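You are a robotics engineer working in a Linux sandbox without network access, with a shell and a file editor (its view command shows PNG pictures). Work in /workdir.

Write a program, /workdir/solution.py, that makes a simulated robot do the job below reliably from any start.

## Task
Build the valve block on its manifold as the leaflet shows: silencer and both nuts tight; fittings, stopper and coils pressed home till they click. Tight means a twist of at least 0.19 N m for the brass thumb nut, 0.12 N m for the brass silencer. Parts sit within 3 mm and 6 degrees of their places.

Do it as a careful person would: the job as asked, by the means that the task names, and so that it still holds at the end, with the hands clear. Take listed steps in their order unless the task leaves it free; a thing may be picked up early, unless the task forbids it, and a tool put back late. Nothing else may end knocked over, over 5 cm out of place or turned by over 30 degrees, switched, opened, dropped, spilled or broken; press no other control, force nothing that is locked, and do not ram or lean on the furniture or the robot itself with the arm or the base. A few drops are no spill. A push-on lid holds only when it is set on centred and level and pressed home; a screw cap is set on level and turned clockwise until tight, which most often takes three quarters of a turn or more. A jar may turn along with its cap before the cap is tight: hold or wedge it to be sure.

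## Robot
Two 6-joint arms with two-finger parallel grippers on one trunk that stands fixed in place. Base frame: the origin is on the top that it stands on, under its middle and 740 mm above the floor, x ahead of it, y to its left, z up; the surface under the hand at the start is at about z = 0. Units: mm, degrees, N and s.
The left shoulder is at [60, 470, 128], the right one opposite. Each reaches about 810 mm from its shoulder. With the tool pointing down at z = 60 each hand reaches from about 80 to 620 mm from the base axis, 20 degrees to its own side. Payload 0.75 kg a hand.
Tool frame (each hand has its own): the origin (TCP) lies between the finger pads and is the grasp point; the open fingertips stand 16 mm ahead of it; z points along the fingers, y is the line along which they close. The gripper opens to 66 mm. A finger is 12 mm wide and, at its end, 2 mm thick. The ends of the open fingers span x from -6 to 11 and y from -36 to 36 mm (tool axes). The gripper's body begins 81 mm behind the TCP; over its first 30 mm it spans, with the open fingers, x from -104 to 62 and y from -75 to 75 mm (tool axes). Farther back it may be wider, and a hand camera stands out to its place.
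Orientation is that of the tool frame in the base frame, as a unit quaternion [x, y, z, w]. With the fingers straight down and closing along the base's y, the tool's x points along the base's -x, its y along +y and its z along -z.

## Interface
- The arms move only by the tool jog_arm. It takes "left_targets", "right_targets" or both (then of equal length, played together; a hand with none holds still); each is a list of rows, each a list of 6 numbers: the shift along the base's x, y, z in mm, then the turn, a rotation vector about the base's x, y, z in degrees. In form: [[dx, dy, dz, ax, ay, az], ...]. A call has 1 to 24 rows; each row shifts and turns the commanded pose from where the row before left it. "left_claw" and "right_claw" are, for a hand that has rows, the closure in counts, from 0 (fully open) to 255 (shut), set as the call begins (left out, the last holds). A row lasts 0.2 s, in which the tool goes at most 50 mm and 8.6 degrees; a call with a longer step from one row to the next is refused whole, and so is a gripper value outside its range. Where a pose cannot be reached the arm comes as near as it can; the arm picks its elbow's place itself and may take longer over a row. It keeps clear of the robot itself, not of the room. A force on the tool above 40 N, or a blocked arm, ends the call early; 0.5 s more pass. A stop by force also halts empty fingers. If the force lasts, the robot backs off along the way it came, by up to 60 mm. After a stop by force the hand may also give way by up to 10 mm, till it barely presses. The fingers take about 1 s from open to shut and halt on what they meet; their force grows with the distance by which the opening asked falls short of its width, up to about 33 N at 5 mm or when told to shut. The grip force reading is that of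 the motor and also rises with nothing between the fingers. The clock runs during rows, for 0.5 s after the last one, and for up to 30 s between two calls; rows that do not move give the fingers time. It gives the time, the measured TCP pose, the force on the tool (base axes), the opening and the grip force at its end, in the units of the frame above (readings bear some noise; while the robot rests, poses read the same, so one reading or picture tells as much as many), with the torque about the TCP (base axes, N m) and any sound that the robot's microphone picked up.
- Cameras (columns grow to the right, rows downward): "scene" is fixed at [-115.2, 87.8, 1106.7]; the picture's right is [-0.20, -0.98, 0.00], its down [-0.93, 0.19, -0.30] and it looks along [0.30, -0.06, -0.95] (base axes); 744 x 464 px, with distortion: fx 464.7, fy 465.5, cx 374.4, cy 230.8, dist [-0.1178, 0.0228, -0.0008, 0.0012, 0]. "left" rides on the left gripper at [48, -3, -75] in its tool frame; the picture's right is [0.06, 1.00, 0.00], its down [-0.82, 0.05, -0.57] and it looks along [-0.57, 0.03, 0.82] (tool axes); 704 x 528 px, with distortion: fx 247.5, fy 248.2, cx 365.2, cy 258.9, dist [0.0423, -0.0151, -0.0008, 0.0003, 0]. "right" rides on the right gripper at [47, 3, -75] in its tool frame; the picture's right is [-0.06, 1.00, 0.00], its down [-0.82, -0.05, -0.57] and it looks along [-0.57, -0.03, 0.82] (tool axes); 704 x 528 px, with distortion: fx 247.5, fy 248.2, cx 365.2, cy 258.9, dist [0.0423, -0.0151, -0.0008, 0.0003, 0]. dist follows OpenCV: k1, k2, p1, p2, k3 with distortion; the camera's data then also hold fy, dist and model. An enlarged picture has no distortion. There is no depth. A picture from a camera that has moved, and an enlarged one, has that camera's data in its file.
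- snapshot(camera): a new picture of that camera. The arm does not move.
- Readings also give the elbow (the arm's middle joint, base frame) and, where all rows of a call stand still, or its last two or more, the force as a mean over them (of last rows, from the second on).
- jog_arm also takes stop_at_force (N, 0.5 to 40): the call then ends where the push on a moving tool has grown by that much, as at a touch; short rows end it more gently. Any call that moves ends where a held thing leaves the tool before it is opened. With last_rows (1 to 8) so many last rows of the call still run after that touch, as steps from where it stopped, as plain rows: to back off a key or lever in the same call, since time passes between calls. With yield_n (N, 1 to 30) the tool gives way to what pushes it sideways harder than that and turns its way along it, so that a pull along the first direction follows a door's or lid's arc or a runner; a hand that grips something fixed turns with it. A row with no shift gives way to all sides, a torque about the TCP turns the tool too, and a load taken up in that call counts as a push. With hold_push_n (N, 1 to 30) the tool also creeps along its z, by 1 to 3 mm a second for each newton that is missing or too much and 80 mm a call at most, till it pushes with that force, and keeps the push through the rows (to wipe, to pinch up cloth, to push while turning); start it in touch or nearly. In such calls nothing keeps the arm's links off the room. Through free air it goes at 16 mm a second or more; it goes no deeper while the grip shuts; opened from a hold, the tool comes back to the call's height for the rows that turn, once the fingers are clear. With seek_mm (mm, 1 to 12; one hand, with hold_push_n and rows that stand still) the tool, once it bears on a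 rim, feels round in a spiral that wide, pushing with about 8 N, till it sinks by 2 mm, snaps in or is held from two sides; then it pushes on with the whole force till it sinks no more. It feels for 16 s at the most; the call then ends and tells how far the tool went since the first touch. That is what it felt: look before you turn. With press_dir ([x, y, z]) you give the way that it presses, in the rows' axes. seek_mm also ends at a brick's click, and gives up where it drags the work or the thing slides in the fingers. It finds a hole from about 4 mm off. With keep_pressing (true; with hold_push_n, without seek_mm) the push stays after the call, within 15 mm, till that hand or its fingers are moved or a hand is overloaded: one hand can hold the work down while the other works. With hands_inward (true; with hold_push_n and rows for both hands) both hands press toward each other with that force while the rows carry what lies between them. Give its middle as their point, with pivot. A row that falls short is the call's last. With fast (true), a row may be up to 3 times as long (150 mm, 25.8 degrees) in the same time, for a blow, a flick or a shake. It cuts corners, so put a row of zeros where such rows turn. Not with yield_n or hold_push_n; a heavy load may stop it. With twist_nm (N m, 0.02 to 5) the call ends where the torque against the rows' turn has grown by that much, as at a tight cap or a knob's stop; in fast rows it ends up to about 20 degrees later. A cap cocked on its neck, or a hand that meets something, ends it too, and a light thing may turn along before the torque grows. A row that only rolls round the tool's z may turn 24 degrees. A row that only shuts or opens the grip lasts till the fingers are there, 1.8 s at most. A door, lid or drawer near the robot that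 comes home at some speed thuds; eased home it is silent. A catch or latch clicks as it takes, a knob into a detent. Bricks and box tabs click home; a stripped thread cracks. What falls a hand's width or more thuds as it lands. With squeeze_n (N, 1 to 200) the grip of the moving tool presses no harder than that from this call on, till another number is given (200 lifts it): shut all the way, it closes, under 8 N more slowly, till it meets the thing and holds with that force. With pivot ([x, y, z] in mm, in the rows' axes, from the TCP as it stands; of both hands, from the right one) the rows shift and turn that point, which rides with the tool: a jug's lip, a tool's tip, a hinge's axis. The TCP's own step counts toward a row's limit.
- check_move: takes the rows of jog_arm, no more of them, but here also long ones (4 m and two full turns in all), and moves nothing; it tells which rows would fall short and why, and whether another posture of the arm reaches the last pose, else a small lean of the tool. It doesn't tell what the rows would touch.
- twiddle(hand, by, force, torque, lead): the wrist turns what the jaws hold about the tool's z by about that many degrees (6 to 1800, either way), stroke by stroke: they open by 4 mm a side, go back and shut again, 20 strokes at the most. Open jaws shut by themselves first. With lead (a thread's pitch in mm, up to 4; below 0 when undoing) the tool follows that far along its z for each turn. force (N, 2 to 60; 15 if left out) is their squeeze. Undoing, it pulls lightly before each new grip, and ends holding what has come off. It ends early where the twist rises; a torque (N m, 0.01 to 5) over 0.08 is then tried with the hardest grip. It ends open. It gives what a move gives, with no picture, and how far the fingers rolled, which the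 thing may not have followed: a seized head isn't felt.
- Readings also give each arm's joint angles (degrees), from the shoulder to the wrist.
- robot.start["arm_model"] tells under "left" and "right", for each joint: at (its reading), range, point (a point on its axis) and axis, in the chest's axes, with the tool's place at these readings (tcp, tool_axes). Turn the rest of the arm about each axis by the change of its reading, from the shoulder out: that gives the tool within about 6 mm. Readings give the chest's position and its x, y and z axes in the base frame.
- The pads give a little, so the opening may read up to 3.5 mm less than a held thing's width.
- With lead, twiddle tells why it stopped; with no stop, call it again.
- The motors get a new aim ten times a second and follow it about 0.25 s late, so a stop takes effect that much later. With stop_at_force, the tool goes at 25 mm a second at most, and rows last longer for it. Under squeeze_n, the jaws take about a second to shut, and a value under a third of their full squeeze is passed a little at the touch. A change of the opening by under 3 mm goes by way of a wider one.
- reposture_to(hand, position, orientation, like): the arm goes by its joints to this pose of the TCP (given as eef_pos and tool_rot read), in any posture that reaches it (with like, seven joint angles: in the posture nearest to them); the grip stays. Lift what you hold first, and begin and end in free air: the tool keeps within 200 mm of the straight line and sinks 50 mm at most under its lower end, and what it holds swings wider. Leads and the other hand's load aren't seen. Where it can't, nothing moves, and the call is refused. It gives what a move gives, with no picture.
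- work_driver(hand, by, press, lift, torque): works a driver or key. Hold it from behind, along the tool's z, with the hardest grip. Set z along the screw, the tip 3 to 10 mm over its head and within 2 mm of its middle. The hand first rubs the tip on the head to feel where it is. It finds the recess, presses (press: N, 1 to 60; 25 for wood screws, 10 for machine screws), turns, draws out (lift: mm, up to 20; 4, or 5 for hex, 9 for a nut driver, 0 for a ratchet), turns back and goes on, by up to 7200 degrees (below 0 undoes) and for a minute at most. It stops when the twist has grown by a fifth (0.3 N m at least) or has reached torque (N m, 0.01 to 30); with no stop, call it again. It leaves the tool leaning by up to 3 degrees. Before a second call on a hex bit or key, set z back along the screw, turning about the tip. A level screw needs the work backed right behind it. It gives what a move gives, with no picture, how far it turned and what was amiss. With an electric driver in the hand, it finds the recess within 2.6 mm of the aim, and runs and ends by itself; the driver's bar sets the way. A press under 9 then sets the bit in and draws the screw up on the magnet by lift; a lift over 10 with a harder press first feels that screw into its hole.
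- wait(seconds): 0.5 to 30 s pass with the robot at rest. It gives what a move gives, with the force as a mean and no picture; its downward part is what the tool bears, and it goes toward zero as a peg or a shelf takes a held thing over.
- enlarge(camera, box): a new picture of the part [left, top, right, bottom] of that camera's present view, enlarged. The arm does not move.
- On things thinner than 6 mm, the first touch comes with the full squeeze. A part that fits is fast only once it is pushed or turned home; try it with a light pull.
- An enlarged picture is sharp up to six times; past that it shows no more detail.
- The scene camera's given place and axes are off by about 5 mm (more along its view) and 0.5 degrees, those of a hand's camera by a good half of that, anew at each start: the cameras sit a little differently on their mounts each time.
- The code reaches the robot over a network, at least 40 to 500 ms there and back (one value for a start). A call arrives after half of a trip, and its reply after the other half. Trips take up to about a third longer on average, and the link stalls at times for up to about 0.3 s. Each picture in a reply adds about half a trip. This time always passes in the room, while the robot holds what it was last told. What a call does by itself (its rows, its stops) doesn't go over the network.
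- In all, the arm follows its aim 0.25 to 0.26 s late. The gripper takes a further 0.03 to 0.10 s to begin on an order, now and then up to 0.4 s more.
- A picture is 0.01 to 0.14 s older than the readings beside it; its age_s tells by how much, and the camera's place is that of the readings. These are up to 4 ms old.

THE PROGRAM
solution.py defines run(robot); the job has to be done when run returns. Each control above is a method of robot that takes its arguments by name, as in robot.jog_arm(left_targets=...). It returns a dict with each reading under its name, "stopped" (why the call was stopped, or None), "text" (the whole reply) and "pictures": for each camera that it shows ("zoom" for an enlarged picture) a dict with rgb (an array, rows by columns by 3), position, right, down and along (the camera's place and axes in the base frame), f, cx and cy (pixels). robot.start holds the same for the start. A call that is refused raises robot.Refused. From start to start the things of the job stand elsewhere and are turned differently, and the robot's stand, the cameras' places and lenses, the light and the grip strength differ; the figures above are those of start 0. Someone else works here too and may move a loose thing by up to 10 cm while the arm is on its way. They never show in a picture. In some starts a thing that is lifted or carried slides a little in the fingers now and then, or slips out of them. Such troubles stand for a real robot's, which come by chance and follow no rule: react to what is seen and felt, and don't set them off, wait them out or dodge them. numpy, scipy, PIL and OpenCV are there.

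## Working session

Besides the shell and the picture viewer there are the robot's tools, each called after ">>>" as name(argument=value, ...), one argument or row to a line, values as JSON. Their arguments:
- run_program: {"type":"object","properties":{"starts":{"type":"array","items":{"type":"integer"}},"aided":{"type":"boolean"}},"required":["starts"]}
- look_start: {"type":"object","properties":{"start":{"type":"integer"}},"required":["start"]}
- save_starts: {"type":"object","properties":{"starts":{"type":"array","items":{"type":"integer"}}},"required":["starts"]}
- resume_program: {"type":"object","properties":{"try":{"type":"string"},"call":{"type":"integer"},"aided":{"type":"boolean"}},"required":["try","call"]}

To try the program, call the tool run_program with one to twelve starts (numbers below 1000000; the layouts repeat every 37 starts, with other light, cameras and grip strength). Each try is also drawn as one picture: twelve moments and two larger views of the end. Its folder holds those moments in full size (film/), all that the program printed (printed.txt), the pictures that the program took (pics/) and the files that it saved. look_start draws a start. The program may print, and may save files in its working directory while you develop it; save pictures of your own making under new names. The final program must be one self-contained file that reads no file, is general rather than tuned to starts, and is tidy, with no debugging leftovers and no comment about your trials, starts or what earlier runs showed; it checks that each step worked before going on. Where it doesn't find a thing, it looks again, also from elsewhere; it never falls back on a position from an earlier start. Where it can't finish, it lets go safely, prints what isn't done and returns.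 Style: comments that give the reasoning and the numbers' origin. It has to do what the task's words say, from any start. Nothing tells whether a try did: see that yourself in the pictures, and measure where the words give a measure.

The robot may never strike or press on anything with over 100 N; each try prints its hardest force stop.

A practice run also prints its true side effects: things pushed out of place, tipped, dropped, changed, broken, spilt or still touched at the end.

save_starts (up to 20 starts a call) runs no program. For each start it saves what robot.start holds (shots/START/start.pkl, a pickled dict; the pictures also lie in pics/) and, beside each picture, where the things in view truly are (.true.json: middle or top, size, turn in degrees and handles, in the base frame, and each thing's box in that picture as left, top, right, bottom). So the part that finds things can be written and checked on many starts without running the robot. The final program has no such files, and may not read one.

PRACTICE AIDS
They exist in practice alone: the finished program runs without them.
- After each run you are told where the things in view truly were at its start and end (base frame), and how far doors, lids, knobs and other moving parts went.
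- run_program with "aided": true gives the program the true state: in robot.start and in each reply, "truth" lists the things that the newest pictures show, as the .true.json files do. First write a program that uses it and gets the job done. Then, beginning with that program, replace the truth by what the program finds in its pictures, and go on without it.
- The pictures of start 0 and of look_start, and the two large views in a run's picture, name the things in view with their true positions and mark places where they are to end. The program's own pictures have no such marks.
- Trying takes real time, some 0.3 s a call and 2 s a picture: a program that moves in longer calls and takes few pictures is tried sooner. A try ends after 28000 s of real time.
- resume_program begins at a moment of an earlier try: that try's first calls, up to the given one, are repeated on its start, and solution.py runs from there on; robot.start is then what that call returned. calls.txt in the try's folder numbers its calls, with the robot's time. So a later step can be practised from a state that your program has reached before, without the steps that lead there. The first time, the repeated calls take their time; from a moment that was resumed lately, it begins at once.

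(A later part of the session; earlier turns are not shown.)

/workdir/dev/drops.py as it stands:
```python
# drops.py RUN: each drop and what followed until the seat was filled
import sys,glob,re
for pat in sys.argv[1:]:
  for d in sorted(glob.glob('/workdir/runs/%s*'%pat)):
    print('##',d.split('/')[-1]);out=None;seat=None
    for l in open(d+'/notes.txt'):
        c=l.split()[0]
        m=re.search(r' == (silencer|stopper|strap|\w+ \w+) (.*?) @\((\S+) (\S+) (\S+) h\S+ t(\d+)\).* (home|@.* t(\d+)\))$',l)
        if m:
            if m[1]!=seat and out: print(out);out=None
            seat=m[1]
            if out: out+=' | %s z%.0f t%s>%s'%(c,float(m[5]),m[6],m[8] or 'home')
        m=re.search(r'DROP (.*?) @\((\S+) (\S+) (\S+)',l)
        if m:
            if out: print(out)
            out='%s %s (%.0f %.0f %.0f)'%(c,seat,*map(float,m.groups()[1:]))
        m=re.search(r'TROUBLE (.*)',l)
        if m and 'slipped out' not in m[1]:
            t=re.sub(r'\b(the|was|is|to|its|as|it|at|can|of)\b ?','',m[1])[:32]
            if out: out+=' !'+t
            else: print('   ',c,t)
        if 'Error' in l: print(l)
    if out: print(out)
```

>>> run_program(
  starts=[0,3,5,7,9,10,11,13,14,17],
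  aided=true,
)

```text
start 0: the program ran to its end; ended at 1383 s after 985 calls; force stops 0; side effects: none; picture: runs/030_start0/film.png
truly, at the start (base frame, mm): orange seal plate middle [342.0, 321.0, 4.0], turned -27.0 degrees; orange seal plate middle [527.0, 399.0, 4.0], turned -33.0 degrees; orange seal plate middle [172.0, 171.0, 4.0], turned 77.0 degrees; orange seal plate middle [246.0, 300.0, 4.0], turned -36.0 degrees; blue valve middle [124.0, 231.0, 23.0], turned 111.0 degrees; green valve middle [265.0, 405.0, 23.0], turned -155.0 degrees; yellow valve middle [424.0, 358.0, 23.0], turned 132.0 degrees; white blanking block middle [329.0, 397.0, 14.0], turned -141.0 degrees; clamping strap middle [466.0, 98.0, 5.0], turned 66.0 degrees; black coil middle [190.0, -341.0, 13.0], turned 45.0 degrees; black coil middle [477.0, -221.0, 13.0], turned -146.0 degrees; black coil middle [369.0, -125.0, 13.0], turned -56.0 degrees; brass thumb nut middle [386.0, -319.0, 9.0], turned -30.0 degrees; brass thumb nut middle [236.0, 92.0, 9.0], turned -50.0 degrees; blue air fitting middle [363.0, -221.0, 16.0], turned -173.0 degrees; blue air fitting middle [452.0, -160.0, 16.0], turned -175.0 degrees
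truly, at the end (base frame, mm): orange seal plate middle [361.0, 17.0, 30.0], turned -90.0 degrees; orange seal plate middle [361.0, 101.0, 30.0], turned -90.0 degrees; orange seal plate middle [361.0, 143.0, 30.0], turned 90.0 degrees; blue valve middle [361.0, 143.0, 57.0], turned -90.0 degrees; green valve middle [361.0, 101.0, 57.0], turned -90.0 degrees; yellow valve middle [361.0, 59.0, 57.0], turned -90.0 degrees; white blanking block middle [361.0, 17.0, 48.0], turned 90.0 degrees; clamping strap middle [348.0, 81.0, 67.0], turned 90.0 degrees; black coil middle [377.0, 59.0, 75.0], turned 170.0 degrees; black coil middle [377.0, 143.0, 75.0], turned -57.0 degrees; black coil middle [377.0, 101.0, 75.0], turned 19.0 degrees; brass thumb nut middle [349.0, -20.0, 87.0], turned 0.0 degrees; brass thumb nut middle [349.0, 180.0, 87.0], turned -34.0 degrees; blue air fitting middle [313.0, 143.0, 32.0], turned -115.0 degrees; blue air fitting middle [313.0, 59.0, 32.0], turned 156.0 degrees; blue air fitting middle [313.0, 101.0, 32.0], turned -81.0 degrees
The valve block is built.

start 3: the program ran to its end; ended at 1751 s after 1346 calls; force stops 0; side effects: none; picture: runs/030_start3/film.png
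truly, at the start (base frame, mm): orange seal plate middle [179.0, -2.0, 4.0], turned -66.0 degrees; orange seal plate middle [421.0, 30.0, 4.0], turned 72.0 degrees; orange seal plate middle [58.0, 321.0, 4.0], turned 100.0 degrees; orange seal plate middle [92.0, 51.0, 4.0], turned -119.0 degrees; blue valve middle [209.0, 266.0, 23.0], turned 46.0 degrees; green valve middle [285.0, 291.0, 23.0], turned 36.0 degrees; yellow valve middle [322.0, 163.0, 23.0], turned 19.0 degrees; white blanking block middle [230.0, 84.0, 14.0], turned -57.0 degrees; clamping strap middle [419.0, 212.0, 5.0], turned -80.0 degrees; black coil middle [330.0, -328.0, 13.0], turned -18.0 degrees; black coil middle [385.0, -385.0, 13.0], turned 73.0 degrees; black coil middle [88.0, -147.0, 13.0], turned -170.0 degrees; brass thumb nut middle [424.0, -161.0, 9.0], turned -9.0 degrees; brass thumb nut middle [155.0, -136.0, 9.0], turned 105.0 degrees; blue air fitting middle [421.0, -45.0, 16.0], turned -85.0 degrees; blue air fitting middle [186.0, -74.0, 16.0], turned -115.0 degrees
truly, at the end (base frame, mm): orange seal plate middle [311.0, -7.0, 30.0], turned 90.0 degrees; orange seal plate middle [311.0, -133.0, 30.0], turned -90.0 degrees; orange seal plate middle [311.0, -91.0, 30.0], turned -89.0 degrees; orange seal plate middle [311.0, -49.0, 30.0], turned -90.0 degrees; blue valve middle [311.0, -7.0, 57.0], turned -90.0 degrees; green valve middle [311.0, -49.0, 57.0], turned -90.0 degrees; yellow valve middle [311.0, -91.0, 57.0], turned -90.0 degrees; white blanking block middle [311.0, -133.0, 48.0], turned 90.0 degrees; clamping strap middle [298.0, -70.0, 67.0], turned -90.0 degrees; black coil middle [327.0, -91.0, 75.0], turned -109.0 degrees; black coil middle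 [327.0, -49.0, 75.0], turned 57.0 degrees; black coil middle [327.0, -7.0, 75.0], turned -94.0 degrees; brass thumb nut middle [497.0, -35.0, 9.0], turned 21.0 degrees; brass thumb nut middle [299.0, 30.0, 87.0], turned 104.0 degrees; blue air fitting middle [263.0, -91.0, 32.0], turned 54.0 degrees; blue air fitting middle [263.0, -7.0, 32.0], turned -128.0 degrees
Not done: right nut.

start 5: the program ran to its end; ended at 1723 s after 936 calls; force stops 0; side effects: none; picture: runs/030_start5/film.png
truly, at the start (base frame, mm): orange seal plate middle [371.0, 115.0, 4.0], turned 173.0 degrees; orange seal plate middle [218.0, -30.0, 4.0], turned -178.0 degrees; orange seal plate middle [368.0, 327.0, 4.0], turned 91.0 degrees; blue valve middle [291.0, 197.0, 23.0], turned 68.0 degrees; green valve middle [638.0, 156.0, 23.0], turned 55.0 degrees; yellow valve middle [175.0, 57.0, 23.0], turned -5.0 degrees; white blanking block middle [259.0, 279.0, 14.0], turned -144.0 degrees; clamping strap middle [490.0, 157.0, 5.0], turned 91.0 degrees; black coil middle [242.0, -226.0, 13.0], turned -50.0 degrees; black coil middle [396.0, -302.0, 13.0], turned -118.0 degrees; black coil middle [121.0, -246.0, 13.0], turned 16.0 degrees; brass thumb nut middle [477.0, -181.0, 9.0], turned 73.0 degrees; brass thumb nut middle [495.0, -284.0, 9.0], turned -118.0 degrees; blue air fitting middle [219.0, -160.0, 16.0], turned -129.0 degrees; blue air fitting middle [362.0, -406.0, 16.0], turned 61.0 degrees; blue air fitting middle [260.0, -152.0, 16.0], turned 1.0 degrees
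truly, at the end (base frame, mm): orange seal plate middle [361.0, -183.0, 30.0], turned -90.0 degrees; orange seal plate middle [361.0, -57.0, 30.0], turned 90.0 degrees; orange seal plate middle [361.0, -141.0, 30.0], turned 90.0 degrees; orange seal plate middle [361.0, -99.0, 30.0], turned -90.0 degrees; blue valve middle [361.0, -57.0, 57.0], turned -90.0 degrees; green valve middle [361.0, -99.0, 57.0], turned -90.0 degrees; yellow valve middle [361.0, -141.0, 57.0], turned -90.0 degrees; white blanking block middle [361.0, -183.0, 48.0], turned -90.0 degrees; clamping strap middle [348.0, -120.0, 67.0], turned 90.0 degrees; black coil middle [377.0, -57.0, 75.0], turned 70.0 degrees; black coil middle [377.0, -99.0, 75.0], turned -102.0 degrees; black coil middle [377.0, -141.0, 75.0], turned 51.0 degrees; brass thumb nut middle [349.0, -220.0, 87.0], turned 94.0 degrees; blue air fitting middle [313.0, -141.0, 32.0], turned -145.0 degrees; blue air fitting middle [313.0, -99.0, 32.0], turned 92.0 degrees; blue air fitting middle [313.0, -57.0, 32.0], turned 12.0 degrees
The valve block is built.

start 7: the program ran to its end; ended at 861 s after 570 calls; force stops 0; side effects: none; picture: runs/030_start7/film.png
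truly, at the start (base frame, mm): orange seal plate middle [127.0, 280.0, 4.0], turned -59.0 degrees; orange seal plate middle [228.0, 378.0, 4.0], turned -142.0 degrees; orange seal plate middle [328.0, 9.0, 4.0], turned -54.0 degrees; orange seal plate middle [49.0, 182.0, 4.0], turned 63.0 degrees; blue valve middle [284.0, 255.0, 23.0], turned -78.0 degrees; green valve middle [130.0, 78.0, 23.0], turned -110.0 degrees; yellow valve middle [274.0, 461.0, 23.0], turned 141.0 degrees; white blanking block middle [265.0, 171.0, 14.0], turned -100.0 degrees; clamping strap middle [394.0, 70.0, 5.0], turned -94.0 degrees; black coil middle [69.0, -61.0, 13.0], turned -45.0 degrees; black coil middle [66.0, -323.0, 13.0], turned -4.0 degrees; black coil middle [305.0, -361.0, 13.0], turned -143.0 degrees; brass thumb nut middle [175.0, -1.0, 9.0], turned 170.0 degrees; brass thumb nut middle [536.0, -235.0, 9.0], turned -88.0 degrees; blue air fitting middle [452.0, -202.0, 16.0], turned 58.0 degrees; blue air fitting middle [363.0, -195.0, 16.0], turned 63.0 degrees
truly, at the end (base frame, mm): orange seal plate middle [261.0, -41.0, 30.0], turned 91.0 degrees; orange seal plate middle [261.0, 43.0, 30.0], turned -90.0 degrees; orange seal plate middle [246.0, -20.0, 38.0], turned -59.0 degrees; orange seal plate middle [261.0, 1.0, 30.0], turned 90.0 degrees; blue valve middle [284.0, 255.0, 23.0], turned -78.0 degrees; green valve middle [130.0, 78.0, 23.0], turned -110.0 degrees; yellow valve middle [274.0, 461.0, 23.0], turned 141.0 degrees; white blanking block middle [265.0, 171.0, 14.0], turned -100.0 degrees; clamping strap middle [394.0, 70.0, 5.0], turned -94.0 degrees; black coil middle [69.0, -61.0, 13.0], turned -45.0 degrees; black coil middle [66.0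, -323.0, 13.0], turned -4.0 degrees; black coil middle [305.0, -361.0, 13.0], turned -143.0 degrees; brass thumb nut middle [175.0, -1.0, 9.0], turned 170.0 degrees; brass thumb nut middle [536.0, -235.0, 9.0], turned -88.0 degrees; blue air fitting middle [213.0, 1.0, 32.0], turned -130.0 degrees; blue air fitting middle [213.0, 43.0, 32.0], turned 98.0 degrees
Stopped: gave up.
Not done: seal 4, blue valve, green valve, yellow valve, blanking block, strap, left nut, right nut, coil 1, coil 2, coil 3.

start 9: the program ran to its end; ended at 3544 s after 1870 calls; force stops 0; side effects: valve nut1 on the floor; picture: runs/030_start9/film.png
truly, at the start (base frame, mm): orange seal plate middle [444.0, 246.0, 4.0], turned -94.0 degrees; orange seal plate middle [394.0, 318.0, 4.0], turned 87.0 degrees; orange seal plate middle [199.0, -24.0, 4.0], turned 102.0 degrees; blue valve middle [501.0, -130.0, 23.0], turned 15.0 degrees; green valve middle [479.0, -22.0, 23.0], turned -161.0 degrees; yellow valve middle [258.0, 105.0, 23.0], turned 15.0 degrees; white blanking block middle [386.0, 168.0, 14.0], turned -154.0 degrees; clamping strap middle [238.0, 329.0, 5.0], turned -26.0 degrees; black coil middle [198.0, -439.0, 13.0], turned 18.0 degrees; black coil middle [248.0, -221.0, 13.0], turned 135.0 degrees; black coil middle [403.0, -294.0, 13.0], turned 3.0 degrees; brass thumb nut middle [492.0, -302.0, 9.0], turned -64.0 degrees; brass thumb nut middle [446.0, -192.0, 9.0], turned 112.0 degrees; blue air fitting middle [340.0, -306.0, 16.0], turned -149.0 degrees; blue air fitting middle [608.0, -313.0, 16.0], turned -82.0 degrees; blue air fitting middle [346.0, -256.0, 22.0], turned 97.0 degrees
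truly, at the end (base frame, mm): orange seal plate middle [361.0, -183.0, 30.0], turned 90.0 degrees; orange seal plate middle [361.0, -141.0, 30.0], turned -90.0 degrees; orange seal plate middle [361.0, -99.0, 30.0], turned -90.0 degrees; orange seal plate middle [361.0, -57.0, 30.0], turned 89.0 degrees; blue valve middle [361.0, -57.0, 57.0], turned -90.0 degrees; green valve middle [361.0, -99.0, 57.0], turned -90.0 degrees; yellow valve middle [361.0, -141.0, 57.0], turned -90.0 degrees; white blanking block middle [361.0, -183.0, 48.0], turned -90.0 degrees; clamping strap middle [348.0, -121.0, 67.0], turned -90.0 degrees; black coil middle [377.0, -141.0, 75.0], turned 2.0 degrees; black coil middle [377.0, -57.0, 75.0], turned -106.0 degrees; black coil middle [377.0, -99.0, 75.0], turned 3.0 degrees; blue air fitting middle [313.0, -141.0, 32.0], turned -58.0 degrees; blue air fitting middle [313.0, -99.0, 32.0], turned -101.0 degrees; blue air fitting middle [313.0, -57.0, 32.0], turned 85.0 degrees; red stopper middle [313.0, -183.0, 30.0], turned 89.0 degrees
Not done: right nut.

start 10: the program ran to its end; ended at 1747 s after 1093 calls; force stops 0; side effects: none; picture: runs/030_start10/film.png
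truly, at the start (base frame, mm): orange seal plate middle [166.0, 8.0, 4.0], turned -22.0 degrees; orange seal plate middle [221.0, 312.0, 4.0], turned 79.0 degrees; orange seal plate middle [161.0, 130.0, 4.0], turned -85.0 degrees; orange seal plate middle [508.0, 244.0, 4.0], turned 48.0 degrees; blue valve middle [219.0, 417.0, 23.0], turned -2.0 degrees; green valve middle [183.0, 213.0, 23.0], turned -63.0 degrees; yellow valve middle [407.0, 29.0, 23.0], turned 8.0 degrees; white blanking block middle [243.0, 140.0, 14.0], turned -18.0 degrees; clamping strap middle [310.0, 367.0, 5.0], turned -101.0 degrees; black coil middle [386.0, -315.0, 13.0], turned 23.0 degrees; black coil middle [111.0, -302.0, 13.0], turned -41.0 degrees; black coil middle [296.0, -266.0, 13.0], turned -24.0 degrees; brass thumb nut middle [443.0, -447.0, 9.0], turned -177.0 degrees; brass thumb nut middle [389.0, -234.0, 9.0], turned -12.0 degrees; blue air fitting middle [366.0, -73.0, 16.0], turned 136.0 degrees; blue air fitting middle [379.0, -416.0, 16.0], turned -16.0 degrees
truly, at the end (base frame, mm): orange seal plate middle [311.0, -7.0, 30.0], turned 90.0 degrees; orange seal plate middle [311.0, -49.0, 30.0], turned 90.0 degrees; orange seal plate middle [311.0, -91.0, 30.0], turned -90.0 degrees; orange seal plate middle [311.0, -133.0, 30.0], turned -89.0 degrees; blue valve middle [311.0, -7.0, 57.0], turned -90.0 degrees; green valve middle [311.0, -49.0, 57.0], turned -90.0 degrees; yellow valve middle [311.0, -91.0, 57.0], turned -90.0 degrees; white blanking block middle [311.0, -133.0, 48.0], turned 91.0 degrees; clamping strap middle [298.0, -70.0, 67.0], turned -90.0 degrees; black coil middle [327.0, -7.0, 75.0], turned -155.0 degrees; black coil middle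 [327.0, -91.0, 75.0], turned 41.0 degrees; black coil middle [195.0, -1.0, 13.0], turned 92.0 degrees; brass thumb nut middle [299.0, -170.0, 87.0], turned -30.0 degrees; blue air fitting middle [263.0, -91.0, 32.0], turned -179.0 degrees; blue air fitting middle [263.0, -7.0, 32.0], turned 54.0 degrees; blue air fitting middle [263.0, -49.0, 32.0], turned 27.0 degrees
Not done: coil 2.

start 11: the program ran to its end; ended at 1231 s after 871 calls; force stops 0; side effects: none; picture: runs/030_start11/film.png
truly, at the start (base frame, mm): orange seal plate middle [256.0, -49.0, 4.0], turned 154.0 degrees; orange seal plate middle [246.0, 38.0, 4.0], turned -128.0 degrees; orange seal plate middle [485.0, -44.0, 4.0], turned -84.0 degrees; orange seal plate middle [214.0, 352.0, 4.0], turned -106.0 degrees; blue valve middle [392.0, 335.0, 23.0], turned 126.0 degrees; green valve middle [221.0, 430.0, 23.0], turned 175.0 degrees; yellow valve middle [496.0, 269.0, 23.0], turned -162.0 degrees; white blanking block middle [179.0, 270.0, 14.0], turned -11.0 degrees; clamping strap middle [343.0, 182.0, 5.0], turned 41.0 degrees; black coil middle [455.0, -188.0, 13.0], turned -109.0 degrees; black coil middle [122.0, -102.0, 13.0], turned 131.0 degrees; black coil middle [517.0, -273.0, 13.0], turned -165.0 degrees; brass thumb nut middle [219.0, -317.0, 9.0], turned -81.0 degrees; brass thumb nut middle [192.0, -75.0, 9.0], turned 54.0 degrees; blue air fitting middle [383.0, -204.0, 16.0], turned -90.0 degrees; blue air fitting middle [394.0, -316.0, 16.0], turned 179.0 degrees
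truly, at the end (base frame, mm): orange seal plate middle [361.0, 2.0, 30.0], turned 90.0 degrees; orange seal plate middle [361.0, -83.0, 30.0], turned -90.0 degrees; orange seal plate middle [361.0, 43.0, 30.0], turned -90.0 degrees; blue valve middle [361.0, 43.0, 57.0], turned -90.0 degrees; green valve middle [360.0, 1.0, 57.0], turned -90.0 degrees; yellow valve middle [361.0, -41.0, 57.0], turned -90.0 degrees; white blanking block middle [361.0, -83.0, 48.0], turned 90.0 degrees; clamping strap middle [348.0, -19.0, 67.0], turned -90.0 degrees; black coil middle [376.0, 1.0, 75.0], turned -138.0 degrees; black coil middle [377.0, 44.0, 75.0], turned -154.0 degrees; black coil middle [377.0, -41.0, 75.0], turned 25.0 degrees; brass thumb nut middle [349.0, -120.0, 87.0], turned -88.0 degrees; brass thumb nut middle [349.0, 80.0, 87.0], turned 74.0 degrees; blue air fitting middle [313.0, 43.0, 32.0], turned -60.0 degrees; blue air fitting middle [313.0, 1.0, 32.0], turned -135.0 degrees; blue air fitting middle [313.0, -41.0, 32.0], turned -22.0 degrees
The valve block is built.

start 13: the program ran to its end; ended at 1806 s after 1130 calls; force stops 0; side effects: none; picture: runs/030_start13/film.png
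truly, at the start (base frame, mm): orange seal plate middle [150.0, 58.0, 4.0], turned 159.0 degrees; orange seal plate middle [314.0, 307.0, 4.0], turned 38.0 degrees; orange seal plate middle [175.0, 255.0, 4.0], turned 171.0 degrees; orange seal plate middle [393.0, 461.0, 4.0], turned -30.0 degrees; blue valve middle [325.0, 420.0, 23.0], turned -137.0 degrees; green valve middle [371.0, 202.0, 23.0], turned -14.0 degrees; yellow valve middle [414.0, 306.0, 23.0], turned -88.0 degrees; white blanking block middle [437.0, 235.0, 14.0], turned 175.0 degrees; clamping strap middle [476.0, 236.0, 5.0], turned -91.0 degrees; black coil middle [360.0, -227.0, 13.0], turned 2.0 degrees; black coil middle [240.0, -5.0, 13.0], turned -96.0 degrees; black coil middle [561.0, -237.0, 13.0], turned -19.0 degrees; brass thumb nut middle [449.0, 25.0, 9.0], turned 58.0 degrees; brass thumb nut middle [418.0, -293.0, 9.0], turned -153.0 degrees; blue air fitting middle [225.0, -171.0, 16.0], turned -165.0 degrees; blue air fitting middle [481.0, -331.0, 16.0], turned -84.0 degrees
truly, at the end (base frame, mm): orange seal plate middle [361.0, 1.0, 30.0], turned -90.0 degrees; orange seal plate middle [361.0, 43.0, 30.0], turned 90.0 degrees; orange seal plate middle [361.0, -41.0, 30.0], turned -90.0 degrees; orange seal plate middle [361.0, -83.0, 30.0], turned -91.0 degrees; blue valve middle [361.0, 43.0, 57.0], turned -90.0 degrees; green valve middle [361.0, 1.0, 57.0], turned -90.0 degrees; yellow valve middle [361.0, -41.0, 57.0], turned -90.0 degrees; white blanking block middle [361.0, -83.0, 48.0], turned -90.0 degrees; clamping strap middle [348.0, -19.0, 67.0], turned -90.0 degrees; black coil middle [377.0, -41.0, 75.0], turned -122.0 degrees; black coil middle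 [377.0, 43.0, 75.0], turned -50.0 degrees; black coil middle [377.0, 1.0, 75.0], turned -95.0 degrees; brass thumb nut middle [537.0, 12.0, 11.0], turned 167.0 degrees; brass thumb nut middle [223.0, 148.0, 13.0], turned 120.0 degrees; blue air fitting middle [313.0, 1.0, 32.0], turned -150.0 degrees; blue air fitting middle [313.0, 43.0, 32.0], turned -36.0 degrees
Not done: right nut.

start 14: the program ran to its end; ended at 1313 s after 920 calls; force stops 0; side effects: none; picture: runs/030_start14/film.png
truly, at the start (base frame, mm): orange seal plate middle [289.0, 251.0, 4.0], turned 26.0 degrees; orange seal plate middle [-35.0, 160.0, 4.0], turned -10.0 degrees; orange seal plate middle [433.0, 429.0, 4.0], turned 9.0 degrees; orange seal plate middle [175.0, 320.0, 4.0], turned -89.0 degrees; blue valve middle [89.0, 142.0, 23.0], turned -19.0 degrees; green valve middle [184.0, 419.0, 23.0], turned -33.0 degrees; yellow valve middle [276.0, 477.0, 23.0], turned 179.0 degrees; white blanking block middle [288.0, 326.0, 14.0], turned 145.0 degrees; clamping strap middle [364.0, 258.0, 5.0], turned 101.0 degrees; black coil middle [154.0, 153.0, 13.0], turned -125.0 degrees; black coil middle [6.0, -93.0, 13.0], turned -171.0 degrees; black coil middle [357.0, -95.0, 13.0], turned -35.0 degrees; brass thumb nut middle [341.0, -330.0, 9.0], turned -88.0 degrees; brass thumb nut middle [336.0, 17.0, 9.0], turned -31.0 degrees; blue air fitting middle [158.0, 201.0, 16.0], turned -23.0 degrees; blue air fitting middle [235.0, -144.0, 16.0], turned -85.0 degrees
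truly, at the end (base frame, mm): orange seal plate middle [261.0, 59.0, 30.0], turned 90.0 degrees; orange seal plate middle [261.0, 17.0, 30.0], turned -90.0 degrees; orange seal plate middle [261.0, 101.0, 30.0], turned 90.0 degrees; orange seal plate middle [261.0, 143.0, 30.0], turned -90.0 degrees; blue valve middle [261.0, 143.0, 57.0], turned -90.0 degrees; green valve middle [261.0, 101.0, 57.0], turned -90.0 degrees; yellow valve middle [261.0, 59.0, 57.0], turned -90.0 degrees; white blanking block middle [257.0, 17.0, 57.0], turned 90.0 degrees; clamping strap middle [364.0, 258.0, 5.0], turned 101.0 degrees; black coil middle [152.0, 155.0, 13.0], turned -125.0 degrees; black coil middle [6.0, -93.0, 13.0], turned -171.0 degrees; black coil middle [357.0, -95.0, 13.0], turned -35.0 degrees; brass thumb nut middle [341.0, -330.0, 9.0], turned -88.0 degrees; brass thumb nut middle [336.0, 17.0, 9.0], turned -31.0 degrees; blue air fitting middle [213.0, 59.0, 32.0], turned 174.0 degrees; blue air fitting middle [213.0, 143.0, 32.0], turned -71.0 degrees
Stopped: gave up.
Not done: blanking block, strap, left nut, right nut, coil 1, coil 2, coil 3.

start 17: the program ran to its end; ended at 1765 s after 1401 calls; force stops 0; side effects: none; picture: runs/030_start17/film.png
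truly, at the start (base frame, mm): orange seal plate middle [110.0, 179.0, 4.0], turned 77.0 degrees; orange seal plate middle [511.0, 370.0, 4.0], turned 144.0 degrees; orange seal plate middle [362.0, 146.0, 4.0], turned 126.0 degrees; orange seal plate middle [8.0, 299.0, 4.0], turned -141.0 degrees; blue valve middle [335.0, 253.0, 23.0], turned -165.0 degrees; green valve middle [368.0, 523.0, 23.0], turned -161.0 degrees; yellow valve middle [291.0, 358.0, 23.0], turned -157.0 degrees; white blanking block middle [355.0, -25.0, 14.0], turned 130.0 degrees; clamping strap middle [406.0, 363.0, 5.0], turned -94.0 degrees; black coil middle [342.0, -105.0, 13.0], turned -164.0 degrees; black coil middle [125.0, 40.0, 13.0], turned -69.0 degrees; black coil middle [110.0, -218.0, 13.0], turned 55.0 degrees; brass thumb nut middle [267.0, -372.0, 9.0], turned -16.0 degrees; brass thumb nut middle [504.0, -221.0, 9.0], turned 177.0 degrees; blue air fitting middle [89.0, -327.0, 16.0], turned -16.0 degrees; blue air fitting middle [288.0, -150.0, 16.0], turned 116.0 degrees
truly, at the end (base frame, mm): orange seal plate middle [261.0, 143.0, 30.0], turned 90.0 degrees; orange seal plate middle [261.0, 17.0, 30.0], turned -90.0 degrees; orange seal plate middle [261.0, 59.0, 30.0], turned -90.0 degrees; orange seal plate middle [261.0, 101.0, 30.0], turned -90.0 degrees; blue valve middle [261.0, 143.0, 57.0], turned -91.0 degrees; green valve middle [261.0, 101.0, 57.0], turned -90.0 degrees; yellow valve middle [261.0, 59.0, 57.0], turned -90.0 degrees; white blanking block middle [261.0, 17.0, 48.0], turned 90.0 degrees; clamping strap middle [249.0, 81.0, 67.0], turned 90.0 degrees; black coil middle [430.0, -322.0, 11.0], turned 43.0 degrees; black coil middle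 [277.0, 143.0, 75.0], turned -143.0 degrees; black coil middle [277.0, 101.0, 75.0], turned 101.0 degrees; brass thumb nut middle [249.0, -20.0, 87.0], turned 24.0 degrees; brass thumb nut middle [249.0, 180.0, 87.0], turned -125.0 degrees; blue air fitting middle [213.0, 101.0, 32.0], turned -167.0 degrees; blue air fitting middle [209.0, -191.0, 8.0], turned 158.0 degrees
Not done: fitting 3, coil 3.
```

```bash
cd /workdir; cp -r src bak/src_030; python3 dev/drops.py 030; grep -H " study " runs/030*/notes.txt | sed 's/runs.030_//; s/.notes.txt//' | cut -c1-150
```

```text
## 030_start0
c93 silencer (-67 -135 61) | c111 z-1 t0>home
c144 fitting 1 (-58 -133 66) | c152 z-1 t0>home
c183 fitting 2 (4 -32 69) | c212 z33 t91>90 | c231 z-0 t0>home
c309 stopper (-20 -199 19) | c317 z7 t90>90 | c337 z7 t90>0 | c357 z0 t0>home
c389 seal 1 (-181 94 14) | c399 z0 t0>home
c449 seal 3 (8 6 125) | c468 z-1 t1>home
c498 seal 4 (104 35 22) | c530 z1 t0>0 !no hand get seal | c583 z0 t0>home
c933 coil 3 (-105 -191 61) | c941 z11 t90>0 | c959 z0 t0>home
## 030_start10
    c89 silencer gone from place
c129 silencer (-225 29 15) | c166 z-2 t0>home
c268 stopper (-48 -61 66) | c287 z53 t180>90 | c306 z7 t90>0 | c325 z0 t0>home
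c378 seal 1 (-148 92 6) | c407 z0 t0>home
c469 seal 3 (-144 194 20) | c477 z-0 t0>home
c578 blue valve (-89 490 19) | c594 z-2 t1>home
c625 green valve (-125 300 25) | c634 z0 t0>home
c770 right nut (36 -128 88) | c778 z-0 t0>home
c811 coil 1 (16 64 74) | c851 z86 t112>90 !fingers stopped 6 mm from their  | c889 z86 t112>90 | c909 z-1 t0>home
c958 coil 2 (-50 -26 90) | c974 z11 t90>0 !coil does not lie seemed  | c983 z11 t90>0 !coil does not lie seemed  | c995 z11 t91>0 | c1017 z0 t0>home !coil does not lie seemed  | c1027 z11 t95>90 | c1048 z11 t90>0 !GAVE UP coil 2
## 030_start11
c126 fitting 1 (128 -220 18) | c135 z-0 t0>home
    c255 fingers shut 0 mm on seal
c296 seal 2 (-56 32 70) | c307 z-1 t0>home
c446 green valve (-4 20 82) | c475 z33 t0>home
c528 blanking block (-32 -24 105) | c542 z0 t1>home | c558 z-1 t0>home
c589 strap (-28 209 11) | c599 z1 t0>home | c643 z71 t89>50 | c666 z1 t0>home
c754 right nut (-141 -300 21) | c765 z1 t0>home
## 030_start13
c175 fitting 3 (7 -97 112) | c185 z7 t90>90 | c203 z7 t90>0 | c224 z0 t0>home
c258 stopper (26 -77 59) | c275 z26 t1>home
c346 seal 2 (-212 81 33) | c359 z-0 t0>home
    c603 fingers stopped 5 mm from their 
c617 left nut (29 71 97) | c732 z-0 t0>0 | c794 z0 t0>home
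    c824 no thumb nut be made out place
    c854 no thumb nut be made out place
    c883 no thumb nut be made out place
    c912 no thumb nut be made out place
    c940 no thumb nut be made out place
    c996 thumb nut does not lie seemed 
    c999 GAVE UP right nut
c1033 coil 2 (30 -29 117) | c1045 z-0 t0>home
## 030_start14
c116 silencer (0 57 114) | c136 z44 t104>0 | c156 z0 t0>home
c186 fitting 1 (-84 104 60) | c207 z-1 t0>home
c257 fitting 3 (-88 103 42) | c277 z7 t90>90 | c299 z7 t90>0 | c320 z0 t0>home
c388 seal 1 (-86 241 20) | c410 z0 t0>home
c468 seal 3 (17 17 122) | c485 z26 t0>home
c528 seal 4 (-296 78 26) | c549 z-1 t0>home
c594 blue valve (-172 62 16) | c614 z-2 t1>home
    c657 left arm stopped: pose out reach
    c677 left arm stopped: pose out reach
c708 green valve (-76 338 21) | c721 z9 t90>0 | c743 z0 t0>home
c800 blanking block (-5 -63 83) !no blanking block found !GAVE UP blanking block
## 030_start17
c120 silencer (-83 -96 54) | c365 z12 t94>100 | c388 z15 t100>home
c420 fitting 1 (-52 53 66) | c440 z26 t0>home
c471 fitting 2 (-14 -29 76) | c499 z33 t90>90 | c529 z-0 t0>home
c565 fitting 3 (-3 -190 16) | c574 z8 t92>90 !fitting gone from place !no hand get fitting !no hand get fitting !no hand get fitting !no hand get fitting !no hand get fitting !GAVE UP fitting 3
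c689 stopper (-56 -74 31) | c709 z26 t0>home
c785 seal 2 (36 32 31) | c803 z-0 t0>home
c854 seal 4 (-12 -40 67) | c872 z26 t0>home
c907 blue valve (70 186 22) | c920 z-1 t0>home
c948 green valve (110 423 23) | c957 z-1 t0>home
c1117 right nut (9 -452 19) | c1129 z1 t0>home
c1241 coil 2 (94 -78 63) | c1296 z-0 t0>0 | c1314 z0 t0>home
c1351 coil 3 (170 -398 74) | c1362 z11 t89>0 !coil does not lie seemed  | c1369 z11 t92>0 !coil does not lie seemed  | c1375 z10 t90>0 !coil does not lie seemed  | c1381 z10 t92>0 !coil does not lie seemed  | c1387 z11 t90>0 !coil does not lie seemed  | c1393 z11 t92>0 !coil does not lie seemed  !GAVE UP coil 3
## 030_start3
c84 silencer (62 -372 97) | c111 z16 t101>100 | c129 z15 t100>home !silencer does not lie seemed  | c135 z15 t102>home !silencer not in seat | c210 z26 t34>home
c287 fitting 3 (128 31 14) | c295 z8 t92>0 | c316 z0 t0>home
c415 seal 1 (-61 92 110) | c435 z-2 t0>home
    c459 seal gone from place
c482 seal 2 (52 40 20) | c504 z-2 t0>home
c707 seal 4 (63 30 7) | c717 z10 t90>45 | c744 z-0 t0>home
    c783 blue valve does not lie seemed 
    c815 green valve does not lie seemed 
c826 green valve (-14 372 22) | c842 z-2 t1>home
c894 blanking block (-7 17 119) | c910 z25 t90>0 | c930 z0 t0>home
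c990 left nut (42 46 106) | c1098 z-1 t0>home !no thumb nut found !GAVE UP right nut
c1273 coil 2 (12 -265 23) | c1283 z-0 t0>home
c1312 coil 3 (42 -135 58) | c1321 z-0 t0>home
## 030_start5
c90 silencer (-234 -26 20) | c110 z16 t101>100 | c131 z15 t100>home
c252 seal 1 (-84 85 107) | c260 z-0 t0>home
c379 seal 4 (22 102 91) | c397 z36 t90>90 | c415 z11 t90>45 | c437 z1 t0>home
c549 blanking block (-139 88 17) | c559 z-3 t1>home
c592 strap (130 281 -0) | c600 z1 t0>0 !no strap be made out place | c610 z-0 t0>0 | c629 z0 t0>home
    c696 no thumb nut be made out place
c771 coil 1 (-91 28 126) | c780 z0 t0>home
    c843 coil does not lie seemed 
    c849 coil does not lie seemed 
c863 coil 3 (-138 -31 18) | c873 z10 t90>90 | c893 z11 t90>0 | c912 z0 t0>home
## 030_start7
c145 fitting 2 (-163 -92 25) | c155 z-1 t0>home
c307 seal 2 (-203 206 19) | c320 z-1 t0>home
c358 seal 3 (-107 228 91) | c366 z-0 t0>home
c400 seal 4 (-11 11 63) !no hand get seal !no hand get seal !no hand get seal !no hand get seal !no hand get seal !no hand get seal !GAVE UP seal 4
## 030_start9
c107 silencer (30 51 99) | c116 z14 t100>100 | c134 z15 t100>home
c171 fitting 1 (-35 -167 29) | c179 z1 t0>home
c209 fitting 2 (18 -72 64) | c235 z9 t96>0 | c255 z0 t0>home
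c437 seal 3 (40 439 18) | c447 z1 t0>0 | c465 z0 t0>home
c579 yellow valve (-26 105 113) | c591 z10 t91>0 | c611 z0 t0>home
c690 strap (-124 450 20) | c709 z1 t0>0 | c730 z0 t0>home
c762 left nut (-15 100 81) | c884 z-1 t0>home
    c1034 no thumb nut be made out place
    c1157 no thumb nut be made out place
    c1273 no thumb nut be made out place
    c1395 no thumb nut be made out place
    c1519 no thumb nut be made out place
    c1644 no thumb nut be made out place
    c1770 no thumb nut be made out place
    c1773 GAVE UP right nut
start0:c111 t152 cpu32 study silencer 4 1.44 1.48 0.70 514 @(295.4 -54.9 -0.1 h110 t1)
start0:c210 t305 cpu48 study fitting 4 1.64 1.68 0.81 371 @(367.0 76.5 34.1 h102 t91)
start0:c468 t703 cpu90 study seal 4 1.62 0.78 0.93 504 @(452.3 102.4 8.1 h-16 t16)
start0:c530 t788 cpu103 study seal 4 1.63 0.90 0.96 294 @(521.5 154.0 14.2 h-13 t168)
start0:c575 t858 cpu125 study seal 4 1.58 0.90 0.93 515 @(527.3 153.2 0.5 h-19 t0)
start0:c583 t872 cpu129 study seal 4 1.56 1.63 0.88 315 @(527.3 153.4 8.8 h-19 t180)
start10:c287 t393 cpu43 study stopper 4 1.61 1.70 0.83 332 @(265.8 -176.5 54.0 h-49 t180)
start10:c836 t1294 cpu99 study coil 4 1.20 0.90 0.72 323 @(307.9 1.3 85.6 h-22 t112)
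start10:c885 t1376 cpu110 study coil 4 1.14 0.90 0.65 304 @(308.2 1.2 85.6 h-22 t112)
start11:c475 t651 cpu75 study green valve 4 1.05 1.42 0.45 852 @(343.8 9.0 50.7 h-100 t90)
start11:c635 t893 cpu104 study strap 4 1.37 0.90 0.91 1016 @(329.2 35.2 70.8 h4 t89)
start13:c275 t433 cpu42 study stopper 4 1.61 1.13 0.82 340 @(390.2 -99.6 26.3 h34 t1)
start13:c643 t1007 cpu81 study thumb nut 4 0.65 0.90 0.38 336 @(373.3 -23.0 67.3 h-89 t63)
start13:c723 t1124 cpu100 study thumb nut 4 0.56 0.90 0.29 294 @(374.2 -48.7 60.0 h16 t14)
start13:c732 t1151 cpu108 study thumb nut 4 0.61 0.90 0.36 304 @(377.1 -35.5 73.8 h-49 t158)
start13:c773 t1222 cpu120 study thumb nut 4 0.66 0.90 0.42 317 @(373.3 -30.2 67.2 h-90 t60)
start13:c850 t1336 cpu145 study thumb nut 4 1.03 0.90 0.85 380 @(352.2 77.3 78.7 h-61 t0)
start13:c879 t1379 cpu156 study thumb nut 4 1.05 0.90 0.86 402 @(352.1 77.4 78.8 h-36 t0)
start13:c908 t1422 cpu167 study thumb nut 4 1.02 0.90 0.86 351 @(352.0 77.4 78.6 h-35 t1)
start13:c936 t1466 cpu178 study thumb nut 4 1.00 0.90 0.84 380 @(352.0 77.4 78.9 h-7 t1)
start13:c965 t1509 cpu189 study thumb nut 4 1.02 0.90 0.59 453 @(351.9 77.2 102.6 h-141 t179)
start14:c134 t186 cpu36 study silencer 4 1.47 1.51 0.70 570 @(243.4 121.4 41.8 h-155 t101)
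start14:c207 t298 cpu48 study fitting 4 1.30 1.31 0.66 325 @(179.8 174.6 8.4 h-90 t92)
start14:c277 t419 cpu62 study fitting 4 1.24 1.30 0.56 310 @(167.6 128.8 8.1 h60 t91)
start14:c485 t711 cpu86 study seal 4 1.57 1.64 0.88 619 @(255.7 43.6 26.0 h20 t0)
start14:c822 t1119 cpu125 study blanking block 4 0.76 0.90 0.46 785 @(272.2 14.0 49.1 h-179 t53)
start14:c907 t1276 cpu143 study blanking block 4 0.51 0.90 0.34 700 @(236.2 114.4 51.1 h179 t88)
start14:c917 t1298 cpu152 study blanking block 4 0.66 0.90 0.35 696 @(273.1 13.3 53.5 h-178 t45)
start17:c141 t191 cpu31 study silencer 4 1.35 1.39 0.60 498 @(133.7 23.7 15.8 h47 t100)
start17:c440 t339 cpu49 study fitting 4 1.77 1.34 0.92 363 @(204.7 134.2 26.2 h-83 t0)
start17:c497 t425 cpu60 study fitting 4 1.46 1.51 0.72 373 @(240.9 80.5 34.0 h-6 t91)
start17:c596 t558 cpu77 study fitting 4 1.35 1.39 0.65 315 @(196.1 -205.8 7.3 h68 t92)
start17:c612 t586 cpu89 study fitting 4 1.36 1.45 0.66 316 @(196.2 -205.9 7.6 h68 t92)
start17:c628 t615 cpu101 study fitting 4 1.18 1.43 0.50 364 @(214.2 -161.5 6.0 h-112 t88)
start17:c645 t643 cpu113 study fitting 4 1.35 1.40 0.65 317 @(196.2 -206.0 7.5 h68 t92)
start17:c661 t670 cpu124 study fitting 4 1.37 1.44 0.66 313 @(196.2 -205.9 7.5 h68 t92)
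start17:c709 t727 cpu135 study stopper 4 1.62 0.56 0.80 341 @(197.2 6.2 26.1 h-114 t0)
start17:c872 t931 cpu154 study seal 4 1.64 1.69 0.94 399 @(217.0 34.8 34.1 h-5 t180)
start17:c1266 t1512 cpu200 study coil 4 0.44 0.90 0.25 199 @(286.8 -50.1 26.4 h179 t130)
start3:c111 t147 cpu31 study silencer 4 1.39 1.47 0.63 523 @(361.1 -419.4 17.3 h102 t102)
start3:c210 t306 cpu55 study silencer 4 1.38 0.90 0.64 554 @(257.9 33.1 26.1 h-3 t34)
start3:c498 t703 cpu85 study seal 4 1.52 1.53 0.88 452 @(365.4 -35.2 -0.1 h-111 t0)
start3:c1018 t1294 cpu144 study thumb nut 4 0.66 0.90 0.36 325 @(318.0 -69.8 68.0 h-89 t64)
start3:c1090 t1380 cpu163 study thumb nut 4 0.57 0.90 0.32 350 @(314.6 -93.8 62.6 h15 t18)
start3:c1098 t1398 cpu170 study thumb nut 4 0.54 0.90 0.41 280 @(309.8 -89.2 59.8 h-33 t41)
start3:c1140 t1465 cpu182 study thumb nut 4 0.79 0.90 0.75 374 @(297.8 31.0 79.0 h16 t1)
start3:c1211 t1550 cpu201 study thumb nut 4 0.59 0.90 0.33 327 @(315.2 -92.4 61.7 h20 t13)
start3:c1219 t1568 cpu208 study thumb nut 4 0.79 0.90 0.75 391 @(297.4 30.6 78.8 h-88 t0)
start5:c395 t712 cpu53 study seal 4 1.51 1.57 0.84 391 @(375.6 -29.5 37.1 h108 t90)
start5:c718 t1329 cpu106 study thumb nut 4 1.32 0.90 0.68 235 @(485.9 -181.1 3.2 h-114 t42)
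start7:c432 t624 cpu57 study seal 4 1.32 0.90 0.82 383 @(258.5 -22.3 42.0 h31 t180)
start7:c459 t667 cpu74 study seal 4 1.43 0.90 0.91 397 @(258.5 -22.4 42.0 h31 t180)
start7:c488 t715 cpu89 study seal 4 1.41 0.90 0.89 397 @(258.5 -22.4 42.0 h31 t180)
start7:c513 t754 cpu102 study seal 4 1.44 0.90 0.92 397 @(258.5 -22.4 42.0 h31 t180)
start7:c541 t806 cpu116 study seal 4 1.43 0.90 0.90 375 @(258.5 -22.3 42.0 h31 t180)
start7:c568 t845 cpu130 study seal 4 1.43 0.90 0.91 397 @(258.5 -22.4 42.0 h31 t180)
start9:c235 t411 cpu48 study fitting 4 1.51 1.54 0.72 365 @(332.5 -266.9 7.8 h-61 t91)
start9:c790 t1415 cpu123 study thumb nut 4 0.64 0.90 0.42 321 @(377.2 -135.7 78.8 h180 t108)
start9:c876 t1592 cpu137 study thumb nut 4 0.57 0.90 0.36 355 @(371.5 -137.3 70.1 h-90 t83)
start9:c884 t1612 cpu145 study thumb nut 4 0.51 0.90 0.30 300 @(368.7 -151.3 62.8 h-18 t45)
start9:c932 t1712 cpu156 study thumb nut 4 0.87 0.90 0.75 375 @(352.6 -24.3 78.5 h-21 t0)
start9:c1023 t1888 cpu172 study thumb nut 4 0.53 0.90 0.30 396 @(374.5 -155.1 76.7 h64 t145)
start9:c1031 t1908 cpu180 study thumb nut 4 1.08 0.90 0.90 399 @(352.4 -24.3 78.6 h5 t0)
start9:c1055 t1953 cpu189 study thumb nut 4 0.80 0.90 0.75 366 @(352.5 -24.4 78.6 h-117 t0)
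start9:c1146 t2125 cpu205 study thumb nut 4 0.64 0.90 0.45 404 @(379.3 -143.4 77.8 h-80 t135)
start9:c1154 t2146 cpu213 study thumb nut 4 1.04 0.90 0.90 383 @(352.4 -24.3 78.4 h-114 t0)
start9:c1178 t2191 cpu223 study thumb nut 4 0.80 0.90 0.68 364 @(352.7 -24.4 78.7 h112 t0)
start9:c1262 t2354 cpu238 study thumb nut 4 0.52 0.90 0.35 364 @(376.9 -140.9 74.8 h26 t141)
start9:c1270 t2375 cpu245 study thumb nut 4 1.08 0.90 0.91 384 @(352.4 -24.3 78.6 h1 t0)
start9:c1294 t2419 cpu255 study thumb nut 4 0.78 0.90 0.71 380 @(352.6 -24.4 78.6 h110 t0)
start9:c1384 t2609 cpu270 study thumb nut 4 0.62 0.90 0.42 347 @(371.1 -153.8 69.3 h90 t83)
start9:c1392 t2630 cpu277 study thumb nut 4 1.10 0.90 0.93 394 @(352.4 -24.3 78.7 h-87 t0)
start9:c1416 t2674 cpu287 study thumb nut 4 0.85 0.90 0.76 365 @(352.5 -24.4 78.6 h8 t0)
start9:c1508 t2851 cpu300 study thumb nut 4 0.52 0.90 0.33 353 @(371.4 -137.2 70.2 h-91 t83)
start9:c1516 t2870 cpu306 study thumb nut 4 1.09 0.90 0.91 401 @(352.4 -24.3 78.6 h-39 t1)
start9:c1540 t2912 cpu313 study thumb nut 4 0.85 0.90 0.73 366 @(352.7 -24.3 78.5 h-21 t0)
start9:c1633 t3098 cpu326 study thumb nut 4 0.61 0.90 0.43 438 @(373.0 -149.4 83.9 h21 t135)
start9:c1641 t3117 cpu332 study thumb nut 4 1.05 0.90 0.89 397 @(352.3 -24.4 78.7 h41 t1)
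start9:c1665 t3159 cpu340 study thumb nut 4 0.78 0.90 0.71 382 @(352.4 -24.4 78.7 h-39 t1)
start9:c1759 t3352 cpu352 study thumb nut 4 0.55 0.90 0.28 396 @(376.2 -156.1 73.3 h92 t95)
start9:c1767 t3371 cpu359 study thumb nut 4 1.04 0.90 0.91 384 @(352.4 -24.3 78.7 h59 t1)
```

```bash
cd /workdir; cat dev/nf.sh; for a in "11 225 262" "13 585 606" "5 680 725" "5 830 856" "3 770 822" "14 640 690"; do set -- $a; echo "#### $a"; bash dev/nf.sh 030_start$1 $2 $3 | cut -c1-210; done
```

```text
#!/bin/bash
f () 
{ 
    awk -v a=$2 -v b=$3 '{c=substr($1,2)+0} c>=a&&c<=b' ../runs/$1/notes.txt | grep -v " try \|blob" | sed 's/ t[0-9]* cpu[0-9]*//; s/  */ /g' | cut -c1-170;
    echo
}
f "$@"
#### 11 225 262

#### 13 585 606

#### 5 680 725

#### 5 830 856

#### 3 770 822

#### 14 640 690
awk: fatal: cannot open file `../runs/030_start11/notes.txt' for reading: No such file or directory
awk: fatal: cannot open file `../runs/030_start13/notes.txt' for reading: No such file or directory
awk: fatal: cannot open file `../runs/030_start5/notes.txt' for reading: No such file or directory
awk: fatal: cannot open file `../runs/030_start5/notes.txt' for reading: No such file or directory
awk: fatal: cannot open file `../runs/030_start3/notes.txt' for reading: No such file or directory
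awk: fatal: cannot open file `../runs/030_start14/notes.txt' for reading: No such file or directory
```

```bash
cd /workdir/dev; for a in "11 248 262" "13 596 606" "5 690 725" "5 836 856" "3 778 820" "14 650 690"; do set -- $a; echo "#### $a"; bash nf.sh 030_start$1 $2 $3 ; done
```

```text
#### 11 248 262
c252 pinpoint seal 1.00 0.95 @(203.5 358.1 1.3 h164 t0) [-3.58 1.89 -1.81 0.01 0.16 -0.16]
c255 gripped seal [ 0. -0.29 -0.1 ] 0.10 25.40
c255 TROUBLE the fingers shut to 0 mm on the seal

#### 13 596 606
c598 sight 1.00 95 [ 0.29 0.19 -0.21 0.06 -0.01 -0.02]
c598 height strap 0.94 145 0.00 [-0.79 0.09 0.81 0.55 -0.34 0.07]
c598 == left nut thumb nut @(452.3 23.7 -0.4 h0 t0) left lean 5.00 w 26 cost 7.21 home
c601 pinpoint thumb nut 0.81 0.98 @(452.6 22.3 0.6 h0 t0) [ 0.31 -1.4 1.06 -0.02 -0.13 -0. ]
c603 TROUBLE the fingers stopped 5 mm from their place at the thumb nut

#### 5 690 725
c693 sight 0.98 61 [-0.63 -0.28 -0.96 0.07 0.06 -0.09]
c693 height left nut 0.84 135 0.00 [ 0.19 -0.55 7. -0.85 0. 0. ]
c693 == right nut thumb nut @(481.2 -181.4 14.7 h-24 t104) right lean 90.00 w 26 cost 84.61 @(237.8 -115.5 12.8 h-150 t90)
c696 pinpoint thumb nut 0.22 0.77 @(481.2 -181.2 11.8 h-27 t93) [ 0.14 -0.36 -1.23 -0. -10.37 -3.38]
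c696 TROUBLE no thumb nut is to be made out at its place
c718 study thumb nut 4 1.32 0.90 0.68 235 @(485.9 -181.1 3.2 h-114 t42)
c718 == right nut thumb nut @(485.9 -181.1 3.2 h-114 t42) right lean 45.00 w 26 cost 33.88 @(230.0 -90.0 0.0 h0 t0)
c721 pinpoint thumb nut 0.86 0.97 @(485.2 -181.3 2.2 h-114 t42) [ 0.44 -0.6 -1.09 -0.23 0.37 -0. ]
c724 gripped thumb nut [ 0.76 0.01 -0.09] 24.60 24.00

#### 5 836 856
c840 sight 1.00 18 [-0.62 -0. -0.23 -0. 0.02 0.01]
c840 sight 0.79 150 [-0.46 -0.33 -0.2 -0.01 0. -0.11]
c840 height coil 2 0.80 194 0.00 [ 0.24 0. -0.53 0.07 0.47 0. ]
c840 == coil 3 coil @(207.9 -136.1 13.2 h47 t93) right lean 90.00 w 22 cost 83.82 @(241.0 -96.3 10.9 h150 t90)
c843 pinpoint coil 0.81 0.56 @(206.7 -134.1 13.9 h45 t93) [ 0.71 1.87 0.7 -0. -0.1 -1.88]
c843 TROUBLE the coil does not lie as it seemed to
c846 == coil 3 coil @(223.4 -117.3 12.7 h-135 t87) right lean 35.00 w 22 cost 48.00 @(230.0 -150.0 0.0 h135 t0)
c849 pinpoint coil 0.81 0.84 @(224.1 -114.4 12.6 h-135 t90) [-2.46 -1.64 -0.78 0. 3.06 -0.55]
c849 TROUBLE the coil does not lie as it seemed to
c854 == coil 3 coil @(224.1 -114.4 12.6 h-135 t90) right lean 40.00 w 22 cost 49.32 @(230.0 -150.0 0.0 h150 t0)

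#### 3 778 820
c778 == blue valve blue valve @(207.3 276.6 -7.1 h135 t1) left lean 0.00 w 56 cost 6.18 home
c783 pinpoint blue valve 0.66 0.90 @(208.0 268.1 -1.4 h135 t1) [-6.48 5.44 5.66 0.37 -0.04 -0.24]
c783 TROUBLE the blue valve does not lie as it seemed to
c788 == blue valve blue valve @(207.9 267.5 -0.1 h135 t0) left lean 0.00 w 56 cost 6.02 home
c792 pinpoint blue valve 0.72 0.88 @(208.0 268.0 -0.8 h135 t0) [ 0.29 -0.34 -0.69 -0.27 -0.07 0.15]
c795 gripped blue valve [0.17 0.63 0.9 ] 55.20 33.00
c799 in hand blue valve 0.75 425 [ 0.39 0.22 -1.02 0.14 1.35 0.25] 55.20
c799 sight 0.78 236 [-0.06 -0.04 -0.46 0. 0.29 0.01]
c803 centred [-0.99 0.83 8.3 0.55 -0.14 0.08]
c806 felt True [-0.78 0.35 0.18 0.7 -0.28 0.06] tool [ 0.34 -0.78 -0.01] 1 [-0.6 0.6 8.1] [-0.8 0.3 0.2]
c806 sunk [-0.78 0.35 0.18 0.7 -0.28 0.06]
c807 in hand blue valve 0.58 366 [-0.36 0.09 -0.44 -0.61 -1.83 -0.19] 55.20
c807 before release [-0.17 -0.51 0.37 -1.19 -0.84 0.22]
c807 pressed True [-0.17 -0.51 0.37 -1.19 -0.84 0.22] 
c812 sight 0.72 137 [ 0.09 0.36 -0.28 -0.08 0.32 0.01]
c812 height blue valve 0.76 532 0.00 [-0.48 0.28 0.05 0.22 0.31 0.14]
c812 == green valve green valve @(284.6 299.8 -6.5 h126 t1) left lean 0.00 w 22 cost 6.65 home
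c815 pinpoint green valve 0.65 0.93 @(283.7 291.9 -0.9 h125 t0) [-5.88 5.18 5.62 0.51 0.01 -0.83]
c815 TROUBLE the green valve does not lie as it seemed to
c818 == green valve green valve @(283.4 291.7 -0.5 h125 t0) left lean 0.00 w 22 cost 6.46 home

#### 14 650 690
c655 pinpoint green valve 0.67 0.87 @(192.9 416.7 0.8 h56 t0) [ 1.44 -0.05 3.96 -0.15 0.07 0.38]
c657 TROUBLE the left arm was stopped: the pose is out of its reach
c671 == green valve green valve @(192.9 416.7 0.8 h56 t0) left lean 10.00 w 56 cost 41.33 home
c675 pinpoint green valve 0.83 0.85 @(192.9 416.6 1.2 h56 t0) [-0.05 -0.02 0.37 -0.19 0.04 -0.03]
c677 TROUBLE the left arm was stopped: the pose is out of its reach
```

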